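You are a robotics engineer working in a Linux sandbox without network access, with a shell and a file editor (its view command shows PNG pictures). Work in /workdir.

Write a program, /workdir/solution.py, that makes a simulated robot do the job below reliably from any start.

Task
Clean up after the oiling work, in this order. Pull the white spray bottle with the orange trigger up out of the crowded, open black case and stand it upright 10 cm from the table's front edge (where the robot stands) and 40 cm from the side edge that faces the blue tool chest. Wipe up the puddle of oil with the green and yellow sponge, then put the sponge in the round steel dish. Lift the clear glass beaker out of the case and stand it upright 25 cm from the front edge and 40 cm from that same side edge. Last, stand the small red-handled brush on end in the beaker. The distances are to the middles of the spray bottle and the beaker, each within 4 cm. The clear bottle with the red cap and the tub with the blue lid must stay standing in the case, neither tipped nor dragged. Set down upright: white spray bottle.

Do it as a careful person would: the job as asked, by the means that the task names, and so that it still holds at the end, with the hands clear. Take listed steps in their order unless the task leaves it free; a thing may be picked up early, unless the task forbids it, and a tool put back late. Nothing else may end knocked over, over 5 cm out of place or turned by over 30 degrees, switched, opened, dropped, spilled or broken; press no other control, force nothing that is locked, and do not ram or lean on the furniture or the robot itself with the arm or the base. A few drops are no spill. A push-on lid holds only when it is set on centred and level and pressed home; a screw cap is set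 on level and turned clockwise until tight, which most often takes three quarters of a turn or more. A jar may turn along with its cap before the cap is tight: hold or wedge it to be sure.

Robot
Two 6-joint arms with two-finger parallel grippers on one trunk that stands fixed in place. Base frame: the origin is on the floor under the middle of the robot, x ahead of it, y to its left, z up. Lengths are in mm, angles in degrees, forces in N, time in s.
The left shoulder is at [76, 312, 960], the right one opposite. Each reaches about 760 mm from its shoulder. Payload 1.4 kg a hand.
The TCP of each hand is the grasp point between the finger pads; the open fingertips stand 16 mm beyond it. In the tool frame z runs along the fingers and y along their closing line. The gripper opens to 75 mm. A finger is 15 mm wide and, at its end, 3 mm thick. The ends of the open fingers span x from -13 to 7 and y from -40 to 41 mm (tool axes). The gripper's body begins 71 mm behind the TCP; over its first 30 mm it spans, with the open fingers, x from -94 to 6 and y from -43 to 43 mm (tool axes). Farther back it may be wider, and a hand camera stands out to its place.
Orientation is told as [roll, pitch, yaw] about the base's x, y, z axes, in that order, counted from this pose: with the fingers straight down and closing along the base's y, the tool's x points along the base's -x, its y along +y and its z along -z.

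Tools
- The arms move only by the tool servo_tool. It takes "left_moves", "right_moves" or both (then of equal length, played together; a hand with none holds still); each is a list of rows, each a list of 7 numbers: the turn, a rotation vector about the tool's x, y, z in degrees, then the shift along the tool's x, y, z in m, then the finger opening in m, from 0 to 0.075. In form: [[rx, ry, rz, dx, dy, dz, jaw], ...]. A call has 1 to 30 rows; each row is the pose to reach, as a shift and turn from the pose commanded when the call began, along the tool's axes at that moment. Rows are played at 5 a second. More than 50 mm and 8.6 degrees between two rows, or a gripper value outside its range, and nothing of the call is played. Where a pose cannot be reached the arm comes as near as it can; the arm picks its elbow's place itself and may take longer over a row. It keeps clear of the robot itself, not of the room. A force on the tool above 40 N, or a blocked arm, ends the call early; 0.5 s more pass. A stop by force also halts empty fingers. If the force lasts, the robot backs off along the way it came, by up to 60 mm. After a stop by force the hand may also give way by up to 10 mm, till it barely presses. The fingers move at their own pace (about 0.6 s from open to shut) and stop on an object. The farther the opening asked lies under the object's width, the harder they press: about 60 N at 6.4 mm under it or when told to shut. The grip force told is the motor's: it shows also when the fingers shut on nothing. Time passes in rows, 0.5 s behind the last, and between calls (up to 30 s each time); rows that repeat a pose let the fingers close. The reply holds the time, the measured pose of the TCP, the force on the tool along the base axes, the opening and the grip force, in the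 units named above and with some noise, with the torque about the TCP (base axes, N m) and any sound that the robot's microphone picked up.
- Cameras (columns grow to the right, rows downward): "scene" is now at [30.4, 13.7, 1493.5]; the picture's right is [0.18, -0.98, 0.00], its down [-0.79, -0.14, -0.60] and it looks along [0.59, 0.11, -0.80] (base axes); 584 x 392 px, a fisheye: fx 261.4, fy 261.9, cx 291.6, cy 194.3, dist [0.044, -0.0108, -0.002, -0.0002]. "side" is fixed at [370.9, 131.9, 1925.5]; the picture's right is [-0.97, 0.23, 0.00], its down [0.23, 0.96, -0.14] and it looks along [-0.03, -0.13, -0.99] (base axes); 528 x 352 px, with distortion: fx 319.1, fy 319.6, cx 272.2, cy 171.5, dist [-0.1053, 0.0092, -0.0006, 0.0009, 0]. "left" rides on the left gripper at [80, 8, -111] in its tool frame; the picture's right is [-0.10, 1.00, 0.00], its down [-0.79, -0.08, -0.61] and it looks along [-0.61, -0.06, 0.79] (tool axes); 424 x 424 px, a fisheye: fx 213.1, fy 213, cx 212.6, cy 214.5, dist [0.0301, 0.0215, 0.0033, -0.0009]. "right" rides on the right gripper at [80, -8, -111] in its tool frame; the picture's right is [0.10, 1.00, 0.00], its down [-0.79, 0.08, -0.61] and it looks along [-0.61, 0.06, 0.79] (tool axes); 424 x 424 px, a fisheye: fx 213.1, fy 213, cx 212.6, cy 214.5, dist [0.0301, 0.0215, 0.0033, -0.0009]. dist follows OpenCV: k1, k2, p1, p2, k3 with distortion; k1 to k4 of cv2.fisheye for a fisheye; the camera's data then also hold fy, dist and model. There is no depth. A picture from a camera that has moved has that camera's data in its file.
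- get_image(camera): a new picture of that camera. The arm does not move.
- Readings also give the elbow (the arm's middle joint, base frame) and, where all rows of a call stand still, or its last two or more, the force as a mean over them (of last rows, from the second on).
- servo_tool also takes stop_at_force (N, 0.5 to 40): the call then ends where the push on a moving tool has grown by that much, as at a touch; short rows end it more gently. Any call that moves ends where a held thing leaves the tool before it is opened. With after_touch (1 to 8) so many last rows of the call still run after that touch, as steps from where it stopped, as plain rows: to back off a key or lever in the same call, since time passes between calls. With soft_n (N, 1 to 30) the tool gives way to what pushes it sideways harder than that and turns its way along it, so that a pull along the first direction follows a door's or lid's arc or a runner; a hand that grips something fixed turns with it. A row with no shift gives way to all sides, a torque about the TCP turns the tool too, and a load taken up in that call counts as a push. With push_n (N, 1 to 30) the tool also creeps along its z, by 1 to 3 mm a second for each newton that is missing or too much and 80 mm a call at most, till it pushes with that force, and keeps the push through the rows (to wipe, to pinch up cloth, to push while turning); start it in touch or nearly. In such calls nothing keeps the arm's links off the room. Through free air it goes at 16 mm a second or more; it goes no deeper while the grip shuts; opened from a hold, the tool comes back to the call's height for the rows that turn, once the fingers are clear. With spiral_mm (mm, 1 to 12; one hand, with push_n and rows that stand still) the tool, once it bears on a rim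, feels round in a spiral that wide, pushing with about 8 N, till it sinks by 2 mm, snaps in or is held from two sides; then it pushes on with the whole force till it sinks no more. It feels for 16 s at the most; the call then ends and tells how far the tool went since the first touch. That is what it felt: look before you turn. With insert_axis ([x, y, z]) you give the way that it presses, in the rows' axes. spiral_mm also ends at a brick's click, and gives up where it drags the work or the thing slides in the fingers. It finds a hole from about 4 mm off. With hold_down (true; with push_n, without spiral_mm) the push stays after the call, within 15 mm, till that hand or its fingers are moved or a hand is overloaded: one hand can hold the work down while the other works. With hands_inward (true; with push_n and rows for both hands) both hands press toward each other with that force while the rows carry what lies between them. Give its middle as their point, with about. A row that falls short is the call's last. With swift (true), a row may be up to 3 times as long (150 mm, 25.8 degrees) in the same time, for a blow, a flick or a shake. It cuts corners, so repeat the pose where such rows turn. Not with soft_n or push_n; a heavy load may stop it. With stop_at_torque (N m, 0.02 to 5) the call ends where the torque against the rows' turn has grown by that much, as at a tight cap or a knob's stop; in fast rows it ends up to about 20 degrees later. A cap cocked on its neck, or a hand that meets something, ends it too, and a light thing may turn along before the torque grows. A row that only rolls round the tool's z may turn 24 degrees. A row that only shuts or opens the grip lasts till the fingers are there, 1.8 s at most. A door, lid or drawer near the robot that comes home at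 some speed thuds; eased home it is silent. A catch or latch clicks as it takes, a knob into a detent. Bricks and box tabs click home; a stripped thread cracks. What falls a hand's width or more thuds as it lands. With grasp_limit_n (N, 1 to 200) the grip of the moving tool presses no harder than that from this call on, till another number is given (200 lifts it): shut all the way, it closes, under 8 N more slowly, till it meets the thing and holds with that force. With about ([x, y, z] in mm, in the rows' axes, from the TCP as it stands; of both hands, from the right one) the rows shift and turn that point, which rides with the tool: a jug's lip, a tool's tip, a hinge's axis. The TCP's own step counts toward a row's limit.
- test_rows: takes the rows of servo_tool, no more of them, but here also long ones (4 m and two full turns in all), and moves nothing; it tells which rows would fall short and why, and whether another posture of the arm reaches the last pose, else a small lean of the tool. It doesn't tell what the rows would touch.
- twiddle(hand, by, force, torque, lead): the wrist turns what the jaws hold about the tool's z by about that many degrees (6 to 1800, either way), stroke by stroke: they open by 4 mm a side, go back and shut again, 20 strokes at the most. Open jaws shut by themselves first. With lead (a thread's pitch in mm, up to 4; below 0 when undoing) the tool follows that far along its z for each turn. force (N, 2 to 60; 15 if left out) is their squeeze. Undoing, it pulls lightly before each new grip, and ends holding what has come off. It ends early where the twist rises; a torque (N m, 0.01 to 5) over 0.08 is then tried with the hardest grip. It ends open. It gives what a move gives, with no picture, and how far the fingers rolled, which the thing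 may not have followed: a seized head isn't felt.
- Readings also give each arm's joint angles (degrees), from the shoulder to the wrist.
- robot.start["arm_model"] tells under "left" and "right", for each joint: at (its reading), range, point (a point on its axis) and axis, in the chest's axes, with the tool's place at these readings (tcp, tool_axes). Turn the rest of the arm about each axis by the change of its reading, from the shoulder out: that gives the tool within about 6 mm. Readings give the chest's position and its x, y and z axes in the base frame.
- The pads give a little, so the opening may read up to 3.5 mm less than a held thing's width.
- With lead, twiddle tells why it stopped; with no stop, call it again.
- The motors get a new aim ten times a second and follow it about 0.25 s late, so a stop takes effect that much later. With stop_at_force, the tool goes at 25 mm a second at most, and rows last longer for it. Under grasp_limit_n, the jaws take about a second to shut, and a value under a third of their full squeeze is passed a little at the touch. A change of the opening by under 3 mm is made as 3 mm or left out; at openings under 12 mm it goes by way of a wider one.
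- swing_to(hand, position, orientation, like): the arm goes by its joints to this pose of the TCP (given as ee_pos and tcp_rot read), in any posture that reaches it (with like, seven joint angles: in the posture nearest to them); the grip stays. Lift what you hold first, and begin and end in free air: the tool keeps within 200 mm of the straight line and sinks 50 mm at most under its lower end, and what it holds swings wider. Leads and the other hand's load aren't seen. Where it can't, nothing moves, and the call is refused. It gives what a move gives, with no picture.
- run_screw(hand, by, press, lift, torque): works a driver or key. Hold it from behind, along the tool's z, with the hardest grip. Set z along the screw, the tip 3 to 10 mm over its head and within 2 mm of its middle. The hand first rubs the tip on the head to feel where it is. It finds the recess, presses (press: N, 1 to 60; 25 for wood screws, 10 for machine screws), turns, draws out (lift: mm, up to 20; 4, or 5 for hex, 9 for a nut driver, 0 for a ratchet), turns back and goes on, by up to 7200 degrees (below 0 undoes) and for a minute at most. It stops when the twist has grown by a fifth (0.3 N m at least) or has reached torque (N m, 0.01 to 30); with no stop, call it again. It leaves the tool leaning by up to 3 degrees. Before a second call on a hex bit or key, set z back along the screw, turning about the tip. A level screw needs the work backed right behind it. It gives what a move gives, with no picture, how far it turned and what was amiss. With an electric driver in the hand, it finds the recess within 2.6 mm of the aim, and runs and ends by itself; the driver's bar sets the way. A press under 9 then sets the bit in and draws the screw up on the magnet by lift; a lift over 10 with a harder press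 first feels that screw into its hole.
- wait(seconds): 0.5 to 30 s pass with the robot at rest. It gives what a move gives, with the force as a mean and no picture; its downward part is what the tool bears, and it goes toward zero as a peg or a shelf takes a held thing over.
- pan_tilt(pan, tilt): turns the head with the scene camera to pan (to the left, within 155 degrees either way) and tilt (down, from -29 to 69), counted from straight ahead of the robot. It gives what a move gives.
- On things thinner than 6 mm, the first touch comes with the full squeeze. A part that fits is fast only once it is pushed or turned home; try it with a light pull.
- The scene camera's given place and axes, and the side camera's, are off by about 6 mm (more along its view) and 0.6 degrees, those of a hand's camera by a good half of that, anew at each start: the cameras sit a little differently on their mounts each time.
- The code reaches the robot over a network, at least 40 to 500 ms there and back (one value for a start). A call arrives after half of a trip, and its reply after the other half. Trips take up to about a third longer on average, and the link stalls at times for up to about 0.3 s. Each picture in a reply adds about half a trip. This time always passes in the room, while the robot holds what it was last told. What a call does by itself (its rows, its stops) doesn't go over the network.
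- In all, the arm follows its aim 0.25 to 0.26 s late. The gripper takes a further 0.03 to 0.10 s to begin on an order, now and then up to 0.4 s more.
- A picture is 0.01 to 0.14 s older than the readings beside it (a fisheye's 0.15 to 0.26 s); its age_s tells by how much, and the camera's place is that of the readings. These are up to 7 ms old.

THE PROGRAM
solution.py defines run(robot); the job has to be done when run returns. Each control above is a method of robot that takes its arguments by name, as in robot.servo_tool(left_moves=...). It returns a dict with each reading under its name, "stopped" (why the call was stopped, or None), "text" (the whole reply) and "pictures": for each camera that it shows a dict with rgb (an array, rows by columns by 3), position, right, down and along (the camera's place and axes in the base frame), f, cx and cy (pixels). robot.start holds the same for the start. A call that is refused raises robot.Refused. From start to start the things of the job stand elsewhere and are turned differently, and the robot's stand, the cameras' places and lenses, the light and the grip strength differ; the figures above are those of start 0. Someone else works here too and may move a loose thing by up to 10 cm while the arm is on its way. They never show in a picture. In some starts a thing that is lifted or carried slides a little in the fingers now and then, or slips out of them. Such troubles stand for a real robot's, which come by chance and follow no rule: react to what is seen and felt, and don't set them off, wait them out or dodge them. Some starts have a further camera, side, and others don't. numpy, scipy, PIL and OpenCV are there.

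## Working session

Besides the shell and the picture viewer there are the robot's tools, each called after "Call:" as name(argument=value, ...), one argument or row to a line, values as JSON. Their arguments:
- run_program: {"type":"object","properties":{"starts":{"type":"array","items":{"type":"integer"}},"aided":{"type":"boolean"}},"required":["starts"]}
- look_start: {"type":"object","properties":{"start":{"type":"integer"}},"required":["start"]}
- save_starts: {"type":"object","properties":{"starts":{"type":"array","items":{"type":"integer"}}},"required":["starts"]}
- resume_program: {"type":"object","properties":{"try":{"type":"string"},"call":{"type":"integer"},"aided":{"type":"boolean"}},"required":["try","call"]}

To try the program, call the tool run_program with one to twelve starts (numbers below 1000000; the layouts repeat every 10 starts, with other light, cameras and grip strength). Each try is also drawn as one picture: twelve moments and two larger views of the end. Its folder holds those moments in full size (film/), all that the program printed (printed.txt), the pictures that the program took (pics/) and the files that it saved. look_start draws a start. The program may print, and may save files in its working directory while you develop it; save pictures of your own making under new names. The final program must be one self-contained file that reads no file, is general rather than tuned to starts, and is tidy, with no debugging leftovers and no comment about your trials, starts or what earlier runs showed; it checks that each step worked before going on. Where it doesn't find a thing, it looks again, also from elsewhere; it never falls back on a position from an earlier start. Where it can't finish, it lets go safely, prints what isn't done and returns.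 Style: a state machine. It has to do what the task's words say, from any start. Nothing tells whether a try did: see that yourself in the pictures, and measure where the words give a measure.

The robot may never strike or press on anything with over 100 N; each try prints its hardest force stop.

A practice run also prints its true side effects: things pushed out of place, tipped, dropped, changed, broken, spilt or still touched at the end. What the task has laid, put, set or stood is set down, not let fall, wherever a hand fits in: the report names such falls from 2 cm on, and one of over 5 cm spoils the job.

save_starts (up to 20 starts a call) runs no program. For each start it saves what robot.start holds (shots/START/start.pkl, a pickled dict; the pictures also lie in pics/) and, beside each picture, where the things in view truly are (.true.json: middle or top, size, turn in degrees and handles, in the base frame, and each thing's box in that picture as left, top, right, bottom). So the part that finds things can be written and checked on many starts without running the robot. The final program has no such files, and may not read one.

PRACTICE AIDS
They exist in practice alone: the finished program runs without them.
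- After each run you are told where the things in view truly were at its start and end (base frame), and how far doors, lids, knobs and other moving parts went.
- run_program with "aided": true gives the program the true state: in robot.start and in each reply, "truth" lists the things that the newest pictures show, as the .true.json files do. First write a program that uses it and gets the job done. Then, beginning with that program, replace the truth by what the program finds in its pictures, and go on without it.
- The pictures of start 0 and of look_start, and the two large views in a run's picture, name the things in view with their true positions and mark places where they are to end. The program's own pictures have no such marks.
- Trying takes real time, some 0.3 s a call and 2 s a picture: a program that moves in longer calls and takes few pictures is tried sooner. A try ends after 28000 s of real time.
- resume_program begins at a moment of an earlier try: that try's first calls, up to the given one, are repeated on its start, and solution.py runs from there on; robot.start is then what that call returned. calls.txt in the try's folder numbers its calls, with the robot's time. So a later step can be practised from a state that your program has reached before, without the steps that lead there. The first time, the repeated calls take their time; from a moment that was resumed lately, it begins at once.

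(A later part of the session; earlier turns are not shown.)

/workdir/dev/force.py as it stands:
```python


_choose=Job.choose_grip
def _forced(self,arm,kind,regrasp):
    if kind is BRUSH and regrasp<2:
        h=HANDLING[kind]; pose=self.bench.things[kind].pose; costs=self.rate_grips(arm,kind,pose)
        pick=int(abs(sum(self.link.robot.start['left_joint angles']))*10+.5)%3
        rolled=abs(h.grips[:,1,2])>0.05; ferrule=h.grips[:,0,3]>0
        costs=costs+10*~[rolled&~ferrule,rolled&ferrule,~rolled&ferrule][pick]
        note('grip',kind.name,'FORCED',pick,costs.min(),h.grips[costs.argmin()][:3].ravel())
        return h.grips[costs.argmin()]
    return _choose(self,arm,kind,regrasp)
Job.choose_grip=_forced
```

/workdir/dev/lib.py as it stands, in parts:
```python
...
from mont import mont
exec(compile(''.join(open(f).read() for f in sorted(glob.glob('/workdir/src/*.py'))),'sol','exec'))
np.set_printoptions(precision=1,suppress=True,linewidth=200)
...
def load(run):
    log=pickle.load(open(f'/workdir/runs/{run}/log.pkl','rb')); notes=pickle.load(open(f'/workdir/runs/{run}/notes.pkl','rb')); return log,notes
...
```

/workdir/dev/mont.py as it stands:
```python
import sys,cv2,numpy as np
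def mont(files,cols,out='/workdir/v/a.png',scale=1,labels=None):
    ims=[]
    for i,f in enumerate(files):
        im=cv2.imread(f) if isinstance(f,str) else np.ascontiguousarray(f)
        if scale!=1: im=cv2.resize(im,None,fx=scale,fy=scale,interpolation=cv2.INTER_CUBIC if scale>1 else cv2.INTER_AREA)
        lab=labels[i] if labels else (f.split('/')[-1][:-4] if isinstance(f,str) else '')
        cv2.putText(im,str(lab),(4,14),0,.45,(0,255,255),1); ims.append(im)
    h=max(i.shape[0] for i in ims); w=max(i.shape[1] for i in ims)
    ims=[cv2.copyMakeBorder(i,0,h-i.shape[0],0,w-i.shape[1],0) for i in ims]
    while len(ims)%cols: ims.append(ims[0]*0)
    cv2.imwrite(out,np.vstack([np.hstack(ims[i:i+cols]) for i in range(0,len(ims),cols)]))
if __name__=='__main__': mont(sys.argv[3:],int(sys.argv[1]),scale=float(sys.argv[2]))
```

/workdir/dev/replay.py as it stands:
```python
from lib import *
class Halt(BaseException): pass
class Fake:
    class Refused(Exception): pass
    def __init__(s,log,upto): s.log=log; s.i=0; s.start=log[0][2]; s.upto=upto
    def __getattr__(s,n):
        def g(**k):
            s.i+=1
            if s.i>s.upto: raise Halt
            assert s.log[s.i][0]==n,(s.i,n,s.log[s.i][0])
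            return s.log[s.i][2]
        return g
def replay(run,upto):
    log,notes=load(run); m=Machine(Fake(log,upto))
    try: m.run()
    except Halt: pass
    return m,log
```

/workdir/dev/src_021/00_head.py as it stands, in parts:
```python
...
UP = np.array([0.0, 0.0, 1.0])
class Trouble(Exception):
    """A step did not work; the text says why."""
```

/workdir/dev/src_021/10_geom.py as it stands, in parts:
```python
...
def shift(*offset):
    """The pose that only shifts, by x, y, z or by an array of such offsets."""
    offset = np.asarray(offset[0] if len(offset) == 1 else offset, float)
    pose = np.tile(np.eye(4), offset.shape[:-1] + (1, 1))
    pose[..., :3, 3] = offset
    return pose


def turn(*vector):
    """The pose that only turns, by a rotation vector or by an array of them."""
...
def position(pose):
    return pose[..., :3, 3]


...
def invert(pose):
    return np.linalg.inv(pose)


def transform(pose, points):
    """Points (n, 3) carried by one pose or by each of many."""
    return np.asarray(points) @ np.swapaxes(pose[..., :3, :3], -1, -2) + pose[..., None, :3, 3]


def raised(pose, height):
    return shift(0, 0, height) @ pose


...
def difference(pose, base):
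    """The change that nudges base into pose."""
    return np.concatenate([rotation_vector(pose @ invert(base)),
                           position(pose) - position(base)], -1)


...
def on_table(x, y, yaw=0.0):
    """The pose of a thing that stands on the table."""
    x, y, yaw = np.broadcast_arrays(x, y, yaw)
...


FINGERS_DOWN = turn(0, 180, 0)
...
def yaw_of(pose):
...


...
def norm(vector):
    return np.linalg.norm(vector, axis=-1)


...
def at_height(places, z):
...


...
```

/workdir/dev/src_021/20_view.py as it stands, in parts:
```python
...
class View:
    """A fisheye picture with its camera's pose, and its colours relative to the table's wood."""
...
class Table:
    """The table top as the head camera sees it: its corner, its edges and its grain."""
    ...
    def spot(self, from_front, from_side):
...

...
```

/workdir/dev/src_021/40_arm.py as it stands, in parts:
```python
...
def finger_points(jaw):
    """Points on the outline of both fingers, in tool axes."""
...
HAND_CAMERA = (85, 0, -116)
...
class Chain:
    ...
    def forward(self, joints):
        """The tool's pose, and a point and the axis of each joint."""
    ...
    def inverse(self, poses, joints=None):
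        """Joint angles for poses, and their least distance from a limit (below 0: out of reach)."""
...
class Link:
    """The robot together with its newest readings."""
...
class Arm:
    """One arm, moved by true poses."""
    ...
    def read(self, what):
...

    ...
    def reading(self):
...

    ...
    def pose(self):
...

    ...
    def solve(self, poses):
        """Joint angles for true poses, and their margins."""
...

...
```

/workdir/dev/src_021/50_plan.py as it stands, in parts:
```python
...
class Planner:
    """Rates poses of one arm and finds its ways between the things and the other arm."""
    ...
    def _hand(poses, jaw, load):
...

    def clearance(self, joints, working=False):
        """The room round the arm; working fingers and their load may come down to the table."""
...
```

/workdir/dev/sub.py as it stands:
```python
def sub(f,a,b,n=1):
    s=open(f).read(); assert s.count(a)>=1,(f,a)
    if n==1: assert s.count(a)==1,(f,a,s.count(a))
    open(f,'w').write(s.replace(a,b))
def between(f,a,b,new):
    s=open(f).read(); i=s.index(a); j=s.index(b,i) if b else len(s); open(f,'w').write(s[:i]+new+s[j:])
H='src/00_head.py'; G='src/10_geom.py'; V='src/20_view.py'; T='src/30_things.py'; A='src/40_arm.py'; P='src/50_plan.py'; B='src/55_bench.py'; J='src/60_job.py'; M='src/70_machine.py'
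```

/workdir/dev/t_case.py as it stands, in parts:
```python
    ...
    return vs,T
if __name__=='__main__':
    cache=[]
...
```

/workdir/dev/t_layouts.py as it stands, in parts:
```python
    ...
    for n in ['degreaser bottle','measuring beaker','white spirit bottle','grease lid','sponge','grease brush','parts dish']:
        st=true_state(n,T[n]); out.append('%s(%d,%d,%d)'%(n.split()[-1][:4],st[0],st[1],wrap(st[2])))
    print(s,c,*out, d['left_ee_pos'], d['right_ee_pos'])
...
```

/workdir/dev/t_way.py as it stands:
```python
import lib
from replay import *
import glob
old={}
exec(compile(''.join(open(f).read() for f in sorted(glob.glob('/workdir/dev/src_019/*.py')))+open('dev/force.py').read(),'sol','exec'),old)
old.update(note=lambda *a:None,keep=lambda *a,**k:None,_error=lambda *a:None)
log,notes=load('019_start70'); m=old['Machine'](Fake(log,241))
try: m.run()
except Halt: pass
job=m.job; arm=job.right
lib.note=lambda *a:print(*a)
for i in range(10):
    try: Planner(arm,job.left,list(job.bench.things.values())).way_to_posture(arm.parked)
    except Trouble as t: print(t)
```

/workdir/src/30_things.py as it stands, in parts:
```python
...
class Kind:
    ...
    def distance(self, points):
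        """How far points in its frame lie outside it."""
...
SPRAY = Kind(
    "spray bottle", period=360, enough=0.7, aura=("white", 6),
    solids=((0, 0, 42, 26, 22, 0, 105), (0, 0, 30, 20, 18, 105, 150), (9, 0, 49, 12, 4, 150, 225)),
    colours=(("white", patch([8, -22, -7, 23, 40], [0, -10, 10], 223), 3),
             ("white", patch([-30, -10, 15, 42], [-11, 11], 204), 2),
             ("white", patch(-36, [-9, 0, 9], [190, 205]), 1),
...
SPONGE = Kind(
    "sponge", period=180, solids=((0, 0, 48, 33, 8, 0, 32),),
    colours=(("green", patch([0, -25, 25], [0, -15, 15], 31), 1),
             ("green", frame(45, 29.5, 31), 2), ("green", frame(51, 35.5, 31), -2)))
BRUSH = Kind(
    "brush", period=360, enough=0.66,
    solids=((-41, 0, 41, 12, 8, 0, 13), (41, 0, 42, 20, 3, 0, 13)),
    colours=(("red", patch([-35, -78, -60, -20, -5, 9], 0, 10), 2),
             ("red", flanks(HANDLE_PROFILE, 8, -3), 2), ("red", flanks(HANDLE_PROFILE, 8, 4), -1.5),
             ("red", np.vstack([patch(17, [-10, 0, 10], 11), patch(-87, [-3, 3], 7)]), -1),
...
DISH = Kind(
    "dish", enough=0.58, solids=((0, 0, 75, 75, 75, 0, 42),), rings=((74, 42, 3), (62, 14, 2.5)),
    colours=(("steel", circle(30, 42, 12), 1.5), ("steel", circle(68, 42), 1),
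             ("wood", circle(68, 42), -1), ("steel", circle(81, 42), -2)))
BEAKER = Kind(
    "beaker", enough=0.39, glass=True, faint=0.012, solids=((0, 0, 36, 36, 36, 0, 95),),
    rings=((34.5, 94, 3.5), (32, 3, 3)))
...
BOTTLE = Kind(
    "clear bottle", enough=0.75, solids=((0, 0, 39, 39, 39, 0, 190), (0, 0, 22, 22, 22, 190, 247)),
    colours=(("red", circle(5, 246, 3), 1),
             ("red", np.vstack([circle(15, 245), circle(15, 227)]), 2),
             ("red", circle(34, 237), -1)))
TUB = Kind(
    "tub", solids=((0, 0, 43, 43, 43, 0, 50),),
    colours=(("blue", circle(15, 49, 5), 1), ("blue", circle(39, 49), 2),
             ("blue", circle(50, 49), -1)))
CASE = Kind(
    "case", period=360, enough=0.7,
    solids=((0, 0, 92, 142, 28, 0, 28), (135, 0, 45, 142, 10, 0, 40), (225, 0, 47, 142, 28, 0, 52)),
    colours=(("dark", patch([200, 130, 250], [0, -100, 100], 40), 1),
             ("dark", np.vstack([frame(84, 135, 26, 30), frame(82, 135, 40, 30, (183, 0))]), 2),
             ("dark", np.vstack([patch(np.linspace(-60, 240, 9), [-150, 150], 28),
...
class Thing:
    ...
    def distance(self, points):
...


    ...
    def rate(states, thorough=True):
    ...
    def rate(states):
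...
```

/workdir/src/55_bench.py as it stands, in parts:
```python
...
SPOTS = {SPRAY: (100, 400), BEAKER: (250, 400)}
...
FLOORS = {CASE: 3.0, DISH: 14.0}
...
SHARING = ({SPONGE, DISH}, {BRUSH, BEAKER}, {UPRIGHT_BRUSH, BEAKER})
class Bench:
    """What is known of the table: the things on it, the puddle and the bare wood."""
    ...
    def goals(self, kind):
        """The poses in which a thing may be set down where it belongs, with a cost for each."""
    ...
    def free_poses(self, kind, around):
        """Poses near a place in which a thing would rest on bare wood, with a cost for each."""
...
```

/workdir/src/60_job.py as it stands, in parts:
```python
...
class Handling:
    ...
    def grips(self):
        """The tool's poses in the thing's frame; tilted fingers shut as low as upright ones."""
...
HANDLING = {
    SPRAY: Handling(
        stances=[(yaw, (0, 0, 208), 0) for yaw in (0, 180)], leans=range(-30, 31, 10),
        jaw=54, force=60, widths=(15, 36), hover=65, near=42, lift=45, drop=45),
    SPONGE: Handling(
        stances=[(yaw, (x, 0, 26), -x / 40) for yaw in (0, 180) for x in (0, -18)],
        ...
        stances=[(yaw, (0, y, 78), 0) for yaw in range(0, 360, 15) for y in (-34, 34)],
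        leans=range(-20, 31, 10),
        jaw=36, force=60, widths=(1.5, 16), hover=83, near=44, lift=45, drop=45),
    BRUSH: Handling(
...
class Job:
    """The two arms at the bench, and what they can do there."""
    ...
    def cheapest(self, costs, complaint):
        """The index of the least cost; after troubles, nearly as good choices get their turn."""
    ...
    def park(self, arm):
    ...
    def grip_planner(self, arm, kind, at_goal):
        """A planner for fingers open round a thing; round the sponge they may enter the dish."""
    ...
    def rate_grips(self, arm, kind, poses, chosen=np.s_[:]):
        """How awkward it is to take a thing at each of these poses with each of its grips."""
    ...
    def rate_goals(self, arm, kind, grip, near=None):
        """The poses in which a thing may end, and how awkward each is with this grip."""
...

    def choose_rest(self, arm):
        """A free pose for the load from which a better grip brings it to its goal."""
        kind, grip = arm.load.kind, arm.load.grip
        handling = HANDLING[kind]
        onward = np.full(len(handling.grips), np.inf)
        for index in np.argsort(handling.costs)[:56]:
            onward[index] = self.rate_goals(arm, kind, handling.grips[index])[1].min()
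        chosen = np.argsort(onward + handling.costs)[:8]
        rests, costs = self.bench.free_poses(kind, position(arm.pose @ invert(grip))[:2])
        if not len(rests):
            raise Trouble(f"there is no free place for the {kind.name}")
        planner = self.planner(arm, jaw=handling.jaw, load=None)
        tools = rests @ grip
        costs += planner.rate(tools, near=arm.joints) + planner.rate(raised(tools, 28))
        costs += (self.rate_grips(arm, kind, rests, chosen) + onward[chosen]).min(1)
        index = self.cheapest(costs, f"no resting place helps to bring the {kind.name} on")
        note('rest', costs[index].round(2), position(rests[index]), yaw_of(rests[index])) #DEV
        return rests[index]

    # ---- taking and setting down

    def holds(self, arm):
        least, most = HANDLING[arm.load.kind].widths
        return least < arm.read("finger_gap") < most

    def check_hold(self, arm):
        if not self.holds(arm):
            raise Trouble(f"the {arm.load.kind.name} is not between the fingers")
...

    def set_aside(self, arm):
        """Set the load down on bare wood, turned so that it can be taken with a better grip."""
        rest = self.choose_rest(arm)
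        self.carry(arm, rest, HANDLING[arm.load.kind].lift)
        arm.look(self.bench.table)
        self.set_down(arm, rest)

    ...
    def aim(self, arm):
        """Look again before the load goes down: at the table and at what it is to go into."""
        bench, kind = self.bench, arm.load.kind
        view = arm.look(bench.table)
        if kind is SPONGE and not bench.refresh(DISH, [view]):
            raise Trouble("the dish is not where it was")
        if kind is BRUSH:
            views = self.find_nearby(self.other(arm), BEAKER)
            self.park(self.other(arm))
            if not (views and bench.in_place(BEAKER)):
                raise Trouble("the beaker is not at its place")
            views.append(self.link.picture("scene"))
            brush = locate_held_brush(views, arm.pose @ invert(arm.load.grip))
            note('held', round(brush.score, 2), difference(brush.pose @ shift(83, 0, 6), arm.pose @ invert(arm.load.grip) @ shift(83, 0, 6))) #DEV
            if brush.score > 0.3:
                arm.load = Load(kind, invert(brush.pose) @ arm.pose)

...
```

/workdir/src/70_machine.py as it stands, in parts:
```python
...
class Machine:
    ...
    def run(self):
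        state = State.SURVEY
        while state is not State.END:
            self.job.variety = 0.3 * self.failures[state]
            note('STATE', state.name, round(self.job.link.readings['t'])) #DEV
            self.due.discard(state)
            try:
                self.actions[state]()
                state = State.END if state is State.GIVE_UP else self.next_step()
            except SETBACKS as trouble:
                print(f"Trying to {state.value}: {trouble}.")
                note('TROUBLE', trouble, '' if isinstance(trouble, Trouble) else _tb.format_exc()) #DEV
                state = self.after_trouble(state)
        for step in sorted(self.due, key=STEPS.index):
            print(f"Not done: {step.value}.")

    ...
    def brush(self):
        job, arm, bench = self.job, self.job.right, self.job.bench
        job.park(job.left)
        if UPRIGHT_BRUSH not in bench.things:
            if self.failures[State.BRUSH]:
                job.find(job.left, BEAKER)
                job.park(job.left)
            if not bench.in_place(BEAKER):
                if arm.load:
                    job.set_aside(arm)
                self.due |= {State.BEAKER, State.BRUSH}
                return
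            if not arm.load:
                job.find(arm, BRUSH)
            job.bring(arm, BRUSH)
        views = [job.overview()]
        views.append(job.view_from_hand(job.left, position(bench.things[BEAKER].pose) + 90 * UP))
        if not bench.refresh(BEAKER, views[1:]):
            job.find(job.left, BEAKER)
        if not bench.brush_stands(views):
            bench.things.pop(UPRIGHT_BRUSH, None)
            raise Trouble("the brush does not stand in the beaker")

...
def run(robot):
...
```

```bash
cd /workdir; wc -l dev/fake.py dev/t_plan.py dev/t_way.py; cat dev/fake.py; echo ---; cat dev/t_plan.py; python3 - <<'EOF'
import pickle
log=pickle.load(open('/workdir/runs/026_start140/log.pkl','rb'))
r=log[0][2]; print({k:(v if k not in('pictures','truth','text','arm_model') else '...') for k,v in r.items()})
for n,k,r in log[1:9]: print(n,{a:(len(b) if 'moves' in a else b) for a,b in k.items()},[x for x in r if 'left' not in x and 'right' not in x])
EOF
```

```text
  16 dev/fake.py
  21 dev/t_plan.py
  14 dev/t_way.py
  51 total
from lib import *
import copy
def set_joints(job,arm,q):
    r=job.link.readings=dict(job.link.readings); j=np.zeros(7); j[arm.chain.moving]=q; r[arm.name+'_joint angles']=j.tolist()
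    P=arm.chain.forward(q)[0]; r[arm.name+'_ee_pos']=position(P).tolist(); r[arm.name+'_tcp_rot']=Rotation.from_matrix((P@invert(FINGERS_DOWN))[:3,:3]).as_euler('xyz',degrees=True).tolist()
def fake_job(s):
    d,T=shot(s)
    class R: start=d
    job=Job(R); tb=Table.__new__(Table); tb.corner=on_table(*true_corner(T)); job.bench=b=Bench.__new__(Bench); b.table=tb; b.things={}; job.things=b.things; job.table=tb; b.room=(np.clip(transform(invert(tb.corner),tb.CELLS)[...,:2].min(-1),0,None)*(tb.CELLS[...,0]<tb.corner[0,3]+290)).astype(np.float32)
    for n,k in KINDS.items():
        st=true_state(n,T[n]); job.things[k]=Thing(k,raised(on_table(*st),3*(k in (SPRAY,BEAKER,BOTTLE,TUB))))
    for a in job.arms: set_joints(job,a,a.parked)
    return job
def placed(job,*kinds):
    for k in kinds:
        job.things[k]=Thing(k,on_table(*job.table.spot(*SPOTS[k]),100) if k in SPOTS else raised(job.things[DISH].pose,14))
---
from fake import *
import lib
def nt(*a): print('     ',*a)
lib.__dict__['note']=nt
for s in map(int,sys.argv[1:]):
    job=fake_job(s); L,R=job.arms; print('layout',s)
    for arm,kind in ((L,SPRAY),(R,SPONGE),(L,BEAKER),(R,BRUSH)):
        t0=time.time()
        try:
          for _ in range(3):
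            g=job.choose_grip(arm,kind); P=job.things.pop(kind).pose; arm.load=Load(kind,g); arm.jaw=0
            set_joints(job,arm,arm.solve(arm.eased(raised(P@g,45),g[2,3]))[0])
            goals,c=job.rate_goals(arm,kind,g,arm.joints)
            if c.min()>REGRASP_COST+2:
                r=job.choose_rest(arm); job.things[kind]=Thing(kind,r); arm.load=None; continue
            T=goals[c.argmin()]@g; above=arm.eased(raised(T,HANDLING[kind].drop),T[2,3]-740); q,m=arm.solve(above); print('      goal',c.min().round(2),q.round(),m.round(),'tool z',T[:3,2],'x',T[:3,0])
            job.planner(arm).level_way(above) if kind in SPOTS else job.planner(arm).way_to_posture(q); break
        except Trouble as t: print('TROUBLE',t)
        arm.load=None; arm.jaw=75; set_joints(job,arm,arm.parked)
        if kind is not BRUSH: placed(job,kind)
        print('      %.1fs'%(time.time()-t0))
{'stopped': None, 'text': '...', 't': 0.0, 'left_ee_pos': [247.0, 113.8, 1030.4], 'left_tcp_rot': [-0.5, 0.1, -0.2], 'left_ft_force': [-0.3, 0.2, -0.8], 'left_moment': [0.03, -0.02, -0.04], 'left_finger_gap': 75.1, 'left_finger_force': 0.0, 'left_joint angles': [38.6, 6.2, 0.0, 86.6, 87.1, 89.5, 38.4], 'left_elbow': [98.0, 269.9, 1222.0], 'right_ee_pos': [396.8, -299.9, 884.1], 'right_tcp_rot': [-0.5, 0.0, 0.5], 'right_ft_force': [-0.8, -0.7, 0.4], 'right_moment': [-0.01, 0.0, -0.01], 'right_finger_gap': 75.1, 'right_finger_force': 0.1, 'right_joint angles': [0.3, 26.8, 0.0, 93.3, 59.9, 90.5, -0.2], 'right_elbow': [198.9, -298.7, 1196.0], 'chest position': [0.1, 0.1, 960.2], 'chest axes': [[1.0, 0.0, 0.0], [0.0, 1.0, 0.0], [0.0, 0.0, 1.0]], 'head pan, tilt': [-16.0, 59.7], 'truth': '...', 'pictures': '...', 'arm_model': '...'}
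pan_tilt {'pan': 0, 'tilt': 58} ['stopped', 'text', 't', 'chest position', 'chest axes', 'head pan, tilt', 'truth', 'pictures']
servo_tool {'left_moves': 5} ['stopped', 'text', 't', 'chest position', 'chest axes', 'head pan, tilt', 'truth', 'pictures']
servo_tool {'left_moves': 18} ['stopped', 'text', 't', 'chest position', 'chest axes', 'head pan, tilt', 'truth', 'pictures']
servo_tool {'right_moves': 5} ['stopped', 'text', 't', 'chest position', 'chest axes', 'head pan, tilt', 'truth', 'pictures']
servo_tool {'right_moves': 14} ['stopped', 'text', 't', 'chest position', 'chest axes', 'head pan, tilt', 'truth', 'pictures']
get_image {'camera': 'scene'} ['stopped', 'text', 'taken', 'truth', 'pictures']
get_image {'camera': 'scene'} ['stopped', 'text', 'taken', 'truth', 'pictures']
servo_tool {'left_moves': 18} ['stopped', 'text', 't', 'chest position', 'chest axes', 'head pan, tilt', 'truth', 'pictures']
```

```bash
cd /workdir; cat > dev/kin.py <<'EOF'
# kinematic dry run of the whole machine on made-up layouts; perception is stubbed
import sys,glob,pickle,time,io,contextlib
exec(compile(''.join(open(f).read() for f in sorted(glob.glob('/workdir/src/*.py'))),'sol','exec'))
np.set_printoptions(precision=1,suppress=True,linewidth=200)
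import traceback as _tb
LOG=[]
def note(*a): LOG.append(' '.join(map(str,a)))
def keep(*a,**k): pass
def _error(*a): return None
START={k:v for k,v in pickle.load(open('/workdir/shots/0/start.pkl','rb')).items() if k!='pictures'}
def layout(seed):
    g=np.random.default_rng(seed); c=on_table(g.choice([250,300,350]),g.choice([-310,-360,-410]))
    P=lambda x,y,a=0,z=0: raised(c@shift(x,y,0)@turn(0,0,a),z)
    while True:
        W={CASE:P(140,620),SPRAY:P(100,596.5,90,3),BOTTLE:P(177,665,0,3),TUB:P(103,698,0,3)}
        W[BEAKER]=P(176,552,0,3) if g.random()<.5 else P(g.uniform(172,190),g.uniform(525,578),0,3)
        W[DISH]=P(g.uniform(280,440),g.uniform(50,170)); W[SPONGE]=P(g.uniform(35,185),g.uniform(38,115),g.uniform(0,360))
        W[BRUSH]=P(g.uniform(225,280),g.uniform(190,315),g.uniform(0,360))
        pud=transform(c,[[g.uniform(85,110),g.uniform(205,240),0]])[0]
        T={k:Thing(k,p) for k,p in W.items()}
        ok=all(T[a].distance(transform(W[b],b.hull)).min()>18 for a,b in itertools.permutations((DISH,SPONGE,BRUSH),2))
        ok&=all(T[k].distance(pud+5*UP)>55 for k in (SPONGE,BRUSH))
        ok&=all(T[BRUSH].distance(transform(c,[[x,400,5]])[0])>55 for x in (100,250))
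        if ok and W[DISH][0,3]<765: return c,W,pud
class Robot:
    class Refused(Exception): pass
    def __init__(s,W):
        s.W=W; s.r=dict(START); s.start=dict(s.r); s.held={}; s.worst={}; s.short=0; s.rows=0
        s.arms={n:Arm(Link(s),n) for n in ('left','right')}
        for a in s.arms.values(): a.link.readings=s.r
    def put(s,arm,q):
        j=np.zeros(7); j[arm.chain.moving]=q; P=arm.chain.forward(q)[0]; n=arm.name
        s.r[n+'_joint angles']=j.tolist(); s.r[n+'_ee_pos']=position(P).tolist()
        s.r[n+'_tcp_rot']=Rotation.from_matrix((P@invert(FINGERS_DOWN))[:3,:3]).as_euler('xyz',degrees=True).tolist()
    def pan_tilt(s,**k): return dict(s.r)
    def floor(s,kind,p):
        for h,z in FLOORS.items():
            if Thing(h,s.W[h]).distance(at_height(p[:2],766))<-1: return z
        return 3. if kind is BRUSH and norm(p[:2]-s.W[BEAKER][:2,3])<36 else 0.
    def servo_tool(s,grasp_limit_n=None,**k):
        (key,rows),=k.items(); n=key[:-6]; arm=s.arms[n]; base=arm.reading; rows=np.array(rows); prev=np.eye(4)
        if len(rows)>30: raise s.Refused('rows')
        for row in rows:
            step=shift(row[3:6]*1000)@turn(row[:3]); d=difference(step,prev); prev=step; s.rows+=1
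            if norm(d[:3])>8.6 or norm(d[3:])>50: raise s.Refused('step')
            T=base@step
            if n in s.held:
                kind,g=s.held[n]; pts=transform(T@invert(g),kind.hull); low=pts[:,2].min()-740-s.floor(kind,pts.mean(0))+(3 if kind is SPONGE else 0)
                if -30<low<0: T=raised(T,-low)
            q,m=arm.chain.inverse(T,arm.joints); s.put(arm,q); s.short=max(s.short,-m)
            jaw=row[6]*1000
            if jaw==0 and n not in s.held:
                kind=min((SPRAY,SPONGE,BEAKER,BRUSH),key=lambda k:Thing(k,s.W[k]).distance(transform(arm.reading,[[0,0,10]])[0]))
                if Thing(kind,s.W[kind]).distance(transform(arm.reading,[[0,0,10]])[0])<8: s.held[n]=kind,invert(s.W[kind])@arm.reading
            if jaw>0 and n in s.held:
                kind,g=s.held.pop(n); P=s.W[kind]
                if not(kind is BRUSH and abs(P[2,0])>.7): s.W[kind]=raised(on_table(*P[:2,3],yaw_of(P)),s.floor(kind,P[:3,3]))
            gap={SPRAY:24,SPONGE:35,BEAKER:6,BRUSH:22}[s.held[n][0]] if n in s.held else jaw; s.r[n+'_finger_gap']=gap
            balls=np.vstack([Planner._hand(arm.reading,gap,None),arm.chain.balls(arm.joints)]); nf=len(finger_points(0))
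            own=s.held[n][0] if n in s.held else None
            if own: s.W[own]=arm.reading@invert(s.held[n][1])
            for kind,P in s.W.items():
                if kind is own: continue
                t=Thing(kind,P); d=t.distance(balls[:,:3])-balls[:,3]
                tests=[('arm',d[nf:].min())]
                if kind in (BOTTLE,TUB) or own and kind is not DISH: tests.append(('fingers',d[:nf].min()))
                if own and {own,kind} not in SHARING and kind is not CASE: tests.append((own.name,t.distance(transform(s.W[own],own.hull)).min()))
                for w,v in tests: s.worst[w,kind.name]=min(s.worst.get((w,kind.name),99),v)
        return dict(s.r,stopped=None)
class Dummy:
    def __init__(s,pose): s.pose=pose
def one(seed):
    c,W,pud=layout(seed); W0=dict(W); rb=Robot(W); LOG.clear(); st={'wiped':False}
    def init(b,views):
        tb=b.table=Table.__new__(Table); tb.corner=c; tb.inside=transform(invert(c),tb.CELLS)[...,:2].min(-1)
        b.things={k:Thing(k,p) for k,p in W.items() if k is not BEAKER}; b.puddle=(norm(tb.CELLS-pud)<48).astype(np.uint8)
        bare=(tb.inside>0)&(tb.CELLS[...,0]<c[0,3]+400)
        for k in (CASE,DISH): bare&=b.things[k].distance(tb.CELLS+5*UP)>5
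        b.room=cv2.distanceTransform(bare.astype(np.uint8),cv2.DIST_L2,5)*2.5
    def sight(b,kind,views,around=None,within=130): b.things[kind]=Thing(kind,W[kind]); return True
    Bench.__init__=init; Bench.sight=sight; Bench.oil_left=lambda b,v:np.zeros((0,3))
    Bench.sponge_in_dish=lambda b,v:norm(W[SPONGE][:2,3]-W[DISH][:2,3])<30; Bench.brush_stands=lambda b,v:abs(W[BRUSH][2,0])>.7
    def look(a,t): a.calibration.fixes+=1; return Dummy(a.pose@shift(*HAND_CAMERA))
    Arm.look=look; Link.picture=lambda l,c:Dummy(np.eye(4)); globals()['locate_held_brush']=lambda v,e:Thing(BRUSH,e,0)
    t0=time.time(); out=io.StringIO()
    with contextlib.redirect_stdout(out): run(rb)
    lay=' '.join('%s(%d,%d,%d)'%(k.name[:3],*W0[k][:2,3],yaw_of(W0[k])) for k in (SPONGE,BRUSH,DISH,BEAKER))
    near=' '.join(f'{a}/{b}:{v:.0f}' for (a,b),v in rb.worst.items() if v<3)
    print(seed,'FAIL' if 'Not done' in out.getvalue() else 'ok',c[:2,3],lay,'rests',sum(l.startswith('rest') for l in LOG),'short %.0f'%rb.short,near,'%.0fs'%(time.time()-t0),' | '.join(f'{n}x {l[10:]}' for l,n in Counter(out.getvalue().splitlines()).items() if not l.startswith('Not')),flush=True)
if __name__=='__main__':
    for seed in eval(sys.argv[1]):
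        one(seed)
        if len(sys.argv)>2: print('\n'.join(l for l in LOG if not l.startswith(('way','  at'))))
EOF
export OMP_NUM_THREADS=1 OPENBLAS_NUM_THREADS=1; (python3 dev/kin.py 'range(0,3)' & python3 dev/kin.py 'range(3,6)'; wait) 2>&1 | cut -c1-330
python3 - <<'EOF'
import sys; sys.path.insert(0,'/workdir/dev')
from lib import *
for name,pics,T in pickle.load(open('/workdir/dev/surveys.pkl','rb'))[30:40]:
    b=Bench([View(p) for p in pics]); p=transform(invert(b.table.corner),b.puddle_places); print(name[-1],p.mean(0)[:2].round(),np.ptp(p,axis=0)[:2].round(),end='; ')
EOF
```

```text
0 ok [ 350. -360.] spo(506,-251,-141) bru(615,-102,-23) dis(636,-308,0) bea(526,192,0) rests 1 short 0  23s 
3 ok [ 350. -310.] spo(399,-238,172) bru(583,-28,40) dis(758,-190,0) bea(526,242,0) rests 2 short 0  34s 
1 ok [ 300. -360.] spo(459,-290,-162) bru(526,-75,-166) dis(629,-259,0) bea(474,215,0) rests 1 short 0 sponge/brush:1 20s 
4 FAIL [ 350. -410.] spo(505,-358,-46) bru(604,-107,171) dis(727,-314,0) bea(539,119,0) rests 1 short 0  42s 6x stand the beaker at its place: no resting place helps to bring the beaker on. | 2x let go safely: no resting place helps to bring the beaker on.
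2 ok [ 350. -310.] spo(475,-215,67) bru(578,-85,-123) dis(760,-248,0) bea(526,242,0) rests 2 short 0  37s 
5 FAIL [ 350. -410.] spo(432,-310,-177) bru(602,-190,5) dis(757,-331,0) bea(526,142,0) rests 1 short 0 sponge/brush:0 42s 6x stand the beaker at its place: no resting place helps to bring the beaker on. | 2x let go safely: no resting place helps to bring the beaker on.
0 [102. 233.] [68. 85.]; 1 [101. 234.] [70. 87.]; 2 [103. 235.] [67. 85.]; 3 [102. 234.] [68. 87.]; 4 [101. 232.] [70. 85.]; 5 [ 97. 233.] [82. 95.]; 6 [ 95. 228.] [80. 95.]; 7 [100. 234.] [80. 98.]; 8 [101. 231.] [68. 85.]; 9 [ 99. 236.] [ 82. 100.]; 
```

```bash
cd /workdir; export OMP_NUM_THREADS=1 OPENBLAS_NUM_THREADS=1; cat > dev/t_arms.py <<'EOF'
from kin import *
import kin
def bench_for(c,placed):
    _,W,pud=layout(0); c0=on_table(350,-360); W={k:c@invert(c0)@p for k,p in W.items()}
    rb=Robot(W); job=Job(rb); b=job.bench=Bench.__new__(Bench); tb=b.table=Table.__new__(Table); tb.corner=c
    b.things={k:Thing(k,p) for k,p in W.items()}; job.link.readings=rb.r
    for a in job.arms: rb.put(a,a.parked)
    for k in placed: b.things[k]=Thing(k,on_table(*tb.spot(*SPOTS[k]),100))
    return job
for x in (250,300,350,400):
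  for y in (-260,-310,-360,-410,-460):
    out=[]
    for kind,placed in ((SPRAY,()),(BEAKER,(SPRAY,))):
        job=bench_for(on_table(x,y),placed); h=HANDLING[kind]; pose=job.bench.things[kind].pose
        for arm in job.arms:
            c=job.rate_grips(arm,kind,pose); sel=range(len(c)) if kind is SPRAY else range(12)
            on=np.array([job.rate_goals(arm,kind,h.grips[i])[1].min() for i in sel])
            both=min(c[i]+on[i%len(on)] for i in range(len(c)))
            out.append('%s %s take %.1f goal %.1f both %.1f'%(kind.name[:2],arm.name[0],c.min(),on.min(),both))
    print(x,y,' | '.join(out),flush=True)
EOF
cd dev; python3 t_arms.py
```

```text
250 -260 sp l take 0.1 goal 0.0 both 0.1 | sp r take inf goal 0.2 both inf | be l take 0.0 goal 0.0 both 0.0 | be r take inf goal inf both inf
250 -310 sp l take 0.1 goal 0.0 both 0.2 | sp r take inf goal 0.0 both inf | be l take 0.0 goal 0.0 both 0.0 | be r take inf goal 0.2 both inf
250 -360 sp l take 0.1 goal 0.0 both 0.1 | sp r take inf goal 0.0 both inf | be l take 0.0 goal 0.0 both 0.1 | be r take inf goal 0.0 both inf
250 -410 sp l take 0.1 goal 0.0 both 0.2 | sp r take inf goal 0.0 both inf | be l take 0.0 goal 0.0 both 0.2 | be r take 0.6 goal 0.0 both 0.6
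250 -460 sp l take 0.1 goal 0.0 both 0.3 | sp r take 0.8 goal 0.0 both 0.8 | be l take 0.0 goal 0.0 both 0.4 | be r take 0.2 goal 0.0 both 0.2
300 -260 sp l take 0.2 goal 0.0 both 0.2 | sp r take inf goal inf both inf | be l take 0.0 goal 0.0 both 0.1 | be r take inf goal inf both inf
300 -310 sp l take 0.2 goal 0.0 both 0.3 | sp r take inf goal 0.0 both inf | be l take 0.0 goal 0.0 both 0.2 | be r take inf goal inf both inf
300 -360 sp l take 0.2 goal 0.0 both 0.3 | sp r take inf goal 0.0 both inf | be l take 0.0 goal 0.0 both 0.4 | be r take inf goal 0.3 both inf
300 -410 sp l take 0.2 goal 0.0 both 0.3 | sp r take inf goal 0.0 both inf | be l take 0.0 goal 0.1 both 0.5 | be r take 2.2 goal 0.0 both 2.3
300 -460 sp l take 0.2 goal 0.0 both 0.6 | sp r take inf goal 0.0 both inf | be l take 0.0 goal 0.8 both 1.3 | be r take 0.5 goal 0.0 both 0.5
350 -260 sp l take 0.4 goal 0.0 both 0.6 | sp r take inf goal inf both inf | be l take 0.0 goal 0.0 both 0.5 | be r take inf goal inf both inf
350 -310 sp l take 0.5 goal 0.0 both 0.9 | sp r take inf goal 0.7 both inf | be l take 0.0 goal 0.1 both 0.5 | be r take inf goal inf both inf
350 -360 sp l take 0.6 goal 0.0 both 0.7 | sp r take inf goal 0.0 both inf | be l take 0.0 goal 0.5 both 0.9 | be r take inf goal inf both inf
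350 -410 sp l take 0.5 goal 0.0 both 1.0 | sp r take inf goal 0.0 both inf | be l take 0.1 goal inf both inf | be r take inf goal inf both inf
350 -460 sp l take 0.4 goal 0.1 both 1.1 | sp r take inf goal 0.0 both inf | be l take 0.2 goal inf both inf | be r take 2.3 goal 0.3 both 2.9
400 -260 sp l take inf goal 0.0 both inf | sp r take inf goal inf both inf | be l take 0.2 goal 3.0 both 3.5 | be r take inf goal inf both inf
400 -310 sp l take inf goal 0.0 both inf | sp r take inf goal inf both inf | be l take 0.2 goal inf both inf | be r take inf goal inf both inf
400 -360 sp l take inf goal 0.0 both inf | sp r take inf goal inf both inf | be l take 0.2 goal inf both inf | be r take inf goal inf both inf
400 -410 sp l take 1.8 goal 0.3 both 2.1 | sp r take inf goal 0.1 both inf | be l take 0.3 goal inf both inf | be r take inf goal inf both inf
400 -460 sp l take 1.5 goal inf both inf | sp r take inf goal 0.0 both inf | be l take 0.4 goal inf both inf | be r take inf goal inf both inf
```

```bash
cd /workdir; export OMP_NUM_THREADS=1 OPENBLAS_NUM_THREADS=1; cat > dev/t_arms2.py <<'EOF'
exec(open('t_arms.py').read().split('for x in')[0])
h=replace(HANDLING[BEAKER],stances=[(0,(0,y,78),0) for y in (-34,34)],leans=range(-50,61,10))
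for c,syaw in (((350,-410),100),((350,-410),0),((350,-410),-90),((400,-360),100)):
  job=bench_for(on_table(*c),(SPRAY,)); b=job.bench; b.things[SPRAY]=Thing(SPRAY,on_table(*b.table.spot(100,400),syaw))
  for arm in job.arms:
    pl=job.grip_planner(arm,BEAKER,True); goals,_=b.goals(BEAKER); out=[]
    for g,(st,lean) in zip(h.grips,itertools.product(h.stances,h.leans)):
        T=goals@g; q,m=arm.solve(T); cl=pl.clearance(q,True); cost=pl.rate(T)+pl.rate(raised(T,27))
        i=cost.argmin() if np.isfinite(cost).any() else np.minimum(m,cl/2).argmax()
        if m[i]>-5: out.append('%+d/%d: m%.0f c%.0f %.1f'%(np.sign(st[1][1]),lean,m[i],cl[i],cost[i]))
    print(c,syaw,arm.name,'; '.join(out))
print(job.left.chain.low,job.left.chain.high,START['arm_model']['left']['range'])
EOF
cd dev; python3 t_arms2.py
```

```text
(350, -410) 100 left -1/-50: m2 c-34 inf; -1/-40: m4 c-36 inf; -1/-30: m4 c-18 inf; -1/40: m14 c28 0.1; -1/50: m18 c29 0.0; -1/60: m22 c8 1.1; +1/-50: m2 c22 inf; +1/-40: m4 c22 1.4; +1/-30: m4 c43 1.3; +1/40: m14 c39 0.2; +1/50: m18 c34 0.0; +1/60: m24 c8 1.1
(350, -410) 100 right -1/-50: m5 c44 1.0; -1/-40: m7 c41 0.8; -1/-30: m7 c40 0.8; -1/30: m5 c11 inf; -1/40: m16 c44 0.1; -1/50: m23 c31 0.0; -1/60: m25 c26 0.0; +1/-50: m-1 c-44 inf; +1/-40: m2 c-29 inf; +1/-30: m2 c-21 inf; +1/-20: m2 c-8 inf; +1/30: m5 c15 inf; +1/40: m16 c28 0.0; +1/50: m19 c23 0.1; +1/60: m23 c22 0.1
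(350, -410) 0 left -1/-50: m2 c-35 inf; -1/-40: m4 c-36 inf; -1/-30: m4 c-28 inf; -1/40: m10 c2 inf; -1/50: m18 c3 inf; -1/60: m14 c0 inf; +1/-50: m2 c22 inf; +1/-40: m4 c22 1.7; +1/-30: m4 c18 2.3; +1/40: m14 c38 0.2; +1/50: m21 c32 0.0; +1/60: m27 c8 1.1
(350, -410) 0 right -1/-50: m5 c28 1.1; -1/-40: m7 c29 1.1; -1/-30: m7 c18 1.9; -1/30: m5 c26 inf; -1/40: m16 c38 0.1; -1/50: m23 c33 0.0; -1/60: m25 c26 0.0; +1/-50: m-1 c-35 inf; +1/-40: m2 c-36 inf; +1/-30: m2 c-28 inf; +1/-20: m2 c-33 inf; +1/30: m5 c4 inf; +1/40: m3 c3 inf; +1/50: m5 c10 inf; +1/60: m15 c3 inf
(350, -410) -90 left -1/-50: m2 c-52 inf; -1/-40: m4 c-36 inf; -1/-30: m4 c-19 inf; -1/40: m14 c29 0.1; -1/50: m18 c26 0.0; -1/60: m22 c8 1.1; +1/-50: m2 c22 inf; +1/-40: m4 c22 1.4; +1/-30: m4 c42 1.3; +1/40: m14 c39 0.2; +1/50: m21 c34 0.0; +1/60: m27 c8 1.1
(350, -410) -90 right -1/-50: m5 c48 1.0; -1/-40: m7 c43 0.8; -1/-30: m7 c42 0.8; -1/30: m5 c0 inf; -1/40: m16 c41 0.1; -1/50: m20 c38 0.0; -1/60: m25 c26 0.0; +1/-50: m-1 c-35 inf; +1/-40: m2 c-34 inf; +1/-30: m2 c-19 inf; +1/-20: m2 c-7 inf; +1/30: m5 c33 inf; +1/40: m16 c29 0.0; +1/50: m19 c26 0.0; +1/60: m23 c25 0.1
(400, -360) 100 left -1/40: m6 c28 1.2; -1/50: m16 c15 0.6; -1/60: m15 c8 1.2; +1/40: m8 c8 inf; +1/50: m16 c18 0.4; +1/60: m18 c8 1.1
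(400, -360) 100 right -1/50: m7 c31 0.9; -1/60: m16 c23 0.1; +1/50: m7 c20 1.2; +1/60: m15 c16 0.6
[-148.  -88.   20.  -88.    2. -118.] [173. 118. 175.  88. 178. 118.] [[-148.0, 173.0], [-88.0, 118.0], [0.0, 0.0], [2.0, 175.0], [-88.0, 88.0], [2.0, 178.0], [-118.0, 118.0]]
```

```bash
cd /workdir; export OMP_NUM_THREADS=1 OPENBLAS_NUM_THREADS=1; cp -r src dev/src_026; cat > dev/edit1.py <<'EOF'
from sub import *
sub(J,'''        leans=range(-20, 31, 10),
        jaw=36''','''        leans=range(0, 51, 10),
        jaw=36''')
between(J,"    def choose_rest(self, arm):","    # ---- taking and setting down",'''    def rate_onward(self, arm, kind, poses):
        """How awkward it is to take a thing at each of these poses and bring it to its goal."""
        handling = HANDLING[kind]
        onward = np.array([self.rate_goals(arm, kind, grip)[1].min() for grip in handling.grips])
        chosen = np.argsort(onward + handling.costs)[:8]
        return (self.rate_grips(arm, kind, poses, chosen) + onward[chosen]).min(1)

    def choose_rest(self, arm, for_good):
        """A free pose for the load; unless it stays there, one from which it is brought on well."""
        kind, grip = arm.load.kind, arm.load.grip
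        rests, costs = self.bench.free_poses(kind, position(arm.pose @ invert(grip))[:2])
        if not len(rests):
            raise Trouble(f"there is no free place for the {kind.name}")
        planner = self.planner(arm, jaw=HANDLING[kind].jaw, load=None)
        tools = rests @ grip
        costs += planner.rate(tools, near=arm.joints) + planner.rate(raised(tools, 28))
        if not for_good:
            costs += self.rate_onward(arm, kind, rests)
        index = self.cheapest(costs, f"no resting place suits the {kind.name}")
        note('rest', costs[index].round(2), position(rests[index]), yaw_of(rests[index])) #DEV
        return rests[index]

''')
sub(J,'''    def set_aside(self, arm):
        """Set the load down on bare wood, turned so that it can be taken with a better grip."""
        rest = self.choose_rest(arm)''','''    def set_aside(self, arm, for_good=False):
        """Set the load down on bare wood, for good or to be taken again with a better grip."""
        rest = self.choose_rest(arm, for_good)''')
sub(M,'''            if arm.load:
                job.set_aside(arm)
            job.park(arm)''','''            if arm.load:
                job.set_aside(arm, for_good=True)
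            job.park(arm)''')
sub('dev/kin.py',"c=on_table(g.choice([250,300,350]),g.choice([-310,-360,-410]))","c=on_table(g.choice([250,300,350]),g.choice([-310,-360,-410])) if seed<1000 else on_table(200+50*(seed%5),-260-50*(seed//5%5))")
sub('dev/kin.py',"g.uniform(85,110),g.uniform(205,240)","g.uniform(95,105),g.uniform(228,238)")
EOF
python3 dev/edit1.py; (python3 dev/kin.py '[4]+list(range(1000,1025,2))' >v/k0.txt & python3 dev/kin.py '[5]+list(range(1001,1025,2))' > v/k1.txt; wait) 2>&1; sort -n v/k0.txt v/k1.txt | sed -e 's/ bea([^)]*)//' -e 's/short 0//' | cut -c1-300
```

```text
4 ok [ 350. -410.] spo(505,-358,-46) bru(604,-107,171) dis(727,-314,0) rests 2   37s 
5 ok [ 350. -410.] spo(432,-310,-177) bru(602,-190,5) dis(757,-331,0) rests 2  sponge/brush:1 37s 
1000 ok [ 200. -260.] spo(332,-152,-9) bru(433,17,161) dis(512,-134,0) rests 1   22s 
1001 ok [ 250. -260.] spo(315,-173,35) bru(483,-47,47) dis(667,-200,0) rests 1   27s 
1002 ok [ 300. -260.] spo(380,-164,148) bru(544,0,168) dis(676,-193,0) rests 1  sponge/brush:0 28s 
1003 ok [ 350. -260.] spo(484,-164,-99) bru(593,4,-10) dis(671,-150,0) rests 1   28s 
1004 FAIL [ 400. -260.] spo(492,-174,-58) bru(631,0,98) dis(700,-193,0) rests 0   1s 6x stand the spray bottle at its place: the left hand has no grip for the spray bottle.
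1005 ok [ 200. -310.] spo(330,-207,-8) bru(433,-57,-101) dis(628,-225,0) rests 1   23s 
1006 ok [ 250. -310.] spo(320,-210,120) bru(497,-75,-117) dis(626,-224,0) rests 1   28s 
1007 ok [ 300. -310.] spo(364,-226,-37) bru(549,-95,128) dis(710,-182,0) rests 2   37s 
1008 ok [ 350. -310.] spo(532,-196,-56) bru(596,-117,96) dis(760,-233,0) rests 1   26s 
1009 FAIL [ 400. -310.] spo(477,-208,-140) bru(655,-57,10) dis(732,-254,0) rests 0   1s 6x stand the spray bottle at its place: the left hand has no grip for the spray bottle.
1010 ok [ 200. -360.] spo(382,-256,-91) bru(447,-99,30) dis(565,-199,0) rests 0  sponge/brush:3 12s 
1011 ok [ 250. -360.] spo(297,-314,143) bru(498,-47,-4) dis(620,-284,0) rests 1   25s 
1012 ok [ 300. -360.] spo(464,-283,-120) bru(556,-153,-3) dis(704,-281,0) rests 1   23s 
1013 ok [ 350. -360.] spo(420,-281,-154) bru(616,-101,178) dis(701,-224,0) rests 1   27s 
1014 FAIL [ 400. -360.] spo(524,-307,-168) bru(677,-104,157) dis(734,-246,0) rests 0   1s 6x stand the spray bottle at its place: the left hand has no grip for the spray bottle.
1015 ok [ 200. -410.] spo(339,-319,-144) bru(432,-117,-56) dis(630,-273,0) rests 1   24s 
1016 ok [ 250. -410.] spo(371,-340,174) bru(526,-147,-108) dis(600,-317,0) rests 1   23s 
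1017 ok [ 300. -410.] spo(397,-324,169) bru(542,-201,108) dis(675,-351,0) rests 1   24s 
1018 ok [ 350. -410.] spo(389,-313,-68) bru(586,-206,85) dis(677,-346,0) rests 1   29s 
1019 FAIL [ 400. -410.] spo(574,-363,-173) bru(628,-103,-40) dis(726,-346,0) rests 0   61s 6x stand the beaker at its place: no resting place suits the beaker. | 2x let go safely: no resting place suits the beaker.
1020 ok [ 200. -460.] spo(300,-384,-164) bru(463,-219,-45) dis(593,-399,0) rests 1   23s 
1021 ok [ 250. -460.] spo(363,-400,-114) bru(515,-193,31) dis(599,-295,0) rests 0   15s 
1022 ok [ 300. -460.] spo(431,-382,-92) bru(568,-222,49) dis(726,-339,0) rests 1   26s 
1023 ok [ 350. -460.] spo(404,-388,26) bru(596,-169,36) dis(751,-311,0) rests 2   36s 
1024 FAIL [ 400. -460.] spo(567,-373,15) bru(673,-168,-114) dis(721,-365,0) rests 1   10s 6x stand the spray bottle at its place: no resting place suits the spray bottle.
```

```bash
cd /workdir; export OMP_NUM_THREADS=1 OPENBLAS_NUM_THREADS=1; cat > dev/t_arms2.py <<'EOF'
exec(open('t_arms.py').read().split('for x in')[0])
for c in ((350,-360),(400,-260),(400,-360),(400,-460)):
  job=bench_for(on_table(*c),()); b=job.bench; arm=job.left; out=[]
  for roll in (0,3,6,9):
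    h=replace(HANDLING[SPRAY],rolls=(-roll,roll)); T=b.things[SPRAY].pose@h.grips
    q,m=arm.solve(T); m2=arm.solve(raised(T,28))[1]; i=np.minimum(m,m2).argmax()
    out.append('roll %d: m %.1f/%.1f %s'%(roll,m[i],m2[i],q[i].round()))
  print(c,'; '.join(out))
EOF
cd dev; python3 t_arms2.py; python3 kin.py '[1019]' v | grep -A8 'STATE BEAKER' | head -12 | cut -c1-200
```

```text
(350, -360) roll 0: m 16.6/10.6 [-8. 30. 83. 71. 60. 81.]; roll 3: m 20.6/14.6 [-8. 27. 87. 67. 60. 81.]; roll 6: m 24.6/18.6 [-8. 25. 90. 63. 59. 81.]; roll 9: m 28.6/22.6 [-8. 23. 94. 59. 59. 80.]
(400, -260) roll 0: m 6.7/-1.5 [  8.  42.  60.  81. 110. -82.]; roll 3: m 11.8/5.2 [  8.  38.  65.  76. 110. -82.]; roll 6: m 16.8/10.3 [  8.  35.  71.  71. 111. -82.]; roll 9: m 21.8/15.3 [  4.  30.  76.  66. 101. -86.]
(400, -360) roll 0: m 9.6/3.1 [-7. 42. 64. 78. 60. 82.]; roll 3: m 14.4/8.1 [-7. 39. 69. 74. 60. 82.]; roll 6: m 19.1/12.9 [-7. 36. 73. 69. 60. 82.]; roll 9: m 22.9/17.7 [-7. 34. 77. 64. 59. 82.]
(400, -460) roll 0: m 19.0/12.7 [ 6. 39. 69. 69. 60. 97.]; roll 3: m 21.0/17.7 [ 6. 36. 73. 64. 60. 97.]; roll 6: m 21.0/20.8 [ 6. 34. 77. 59. 61. 97.]; roll 9: m 20.9/20.9 [ 6. 31. 82. 55. 61. 97.]
STATE BEAKER 0
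grip beaker 0.25 2.15 [ -0.5   0.9   0.2 -31.3   0.8   0.5  -0.3 -13.7  -0.3   0.   -0.9  79.1]
settled [ 0.  0. -0. -0.  0.  0.] [ 0.1 -0.9 -0.8]
shut [ 0.  0. -0. -0.  0.  0.] [ 0.1 -0.9 -0.8] 6.0 0.1
goal beaker inf
TROUBLE no resting place suits the beaker 
STATE RECOVER 0
STATE BEAKER 0
goal beaker inf
TROUBLE no resting place suits the beaker 
STATE RECOVER 0
STATE BEAKER 0
```

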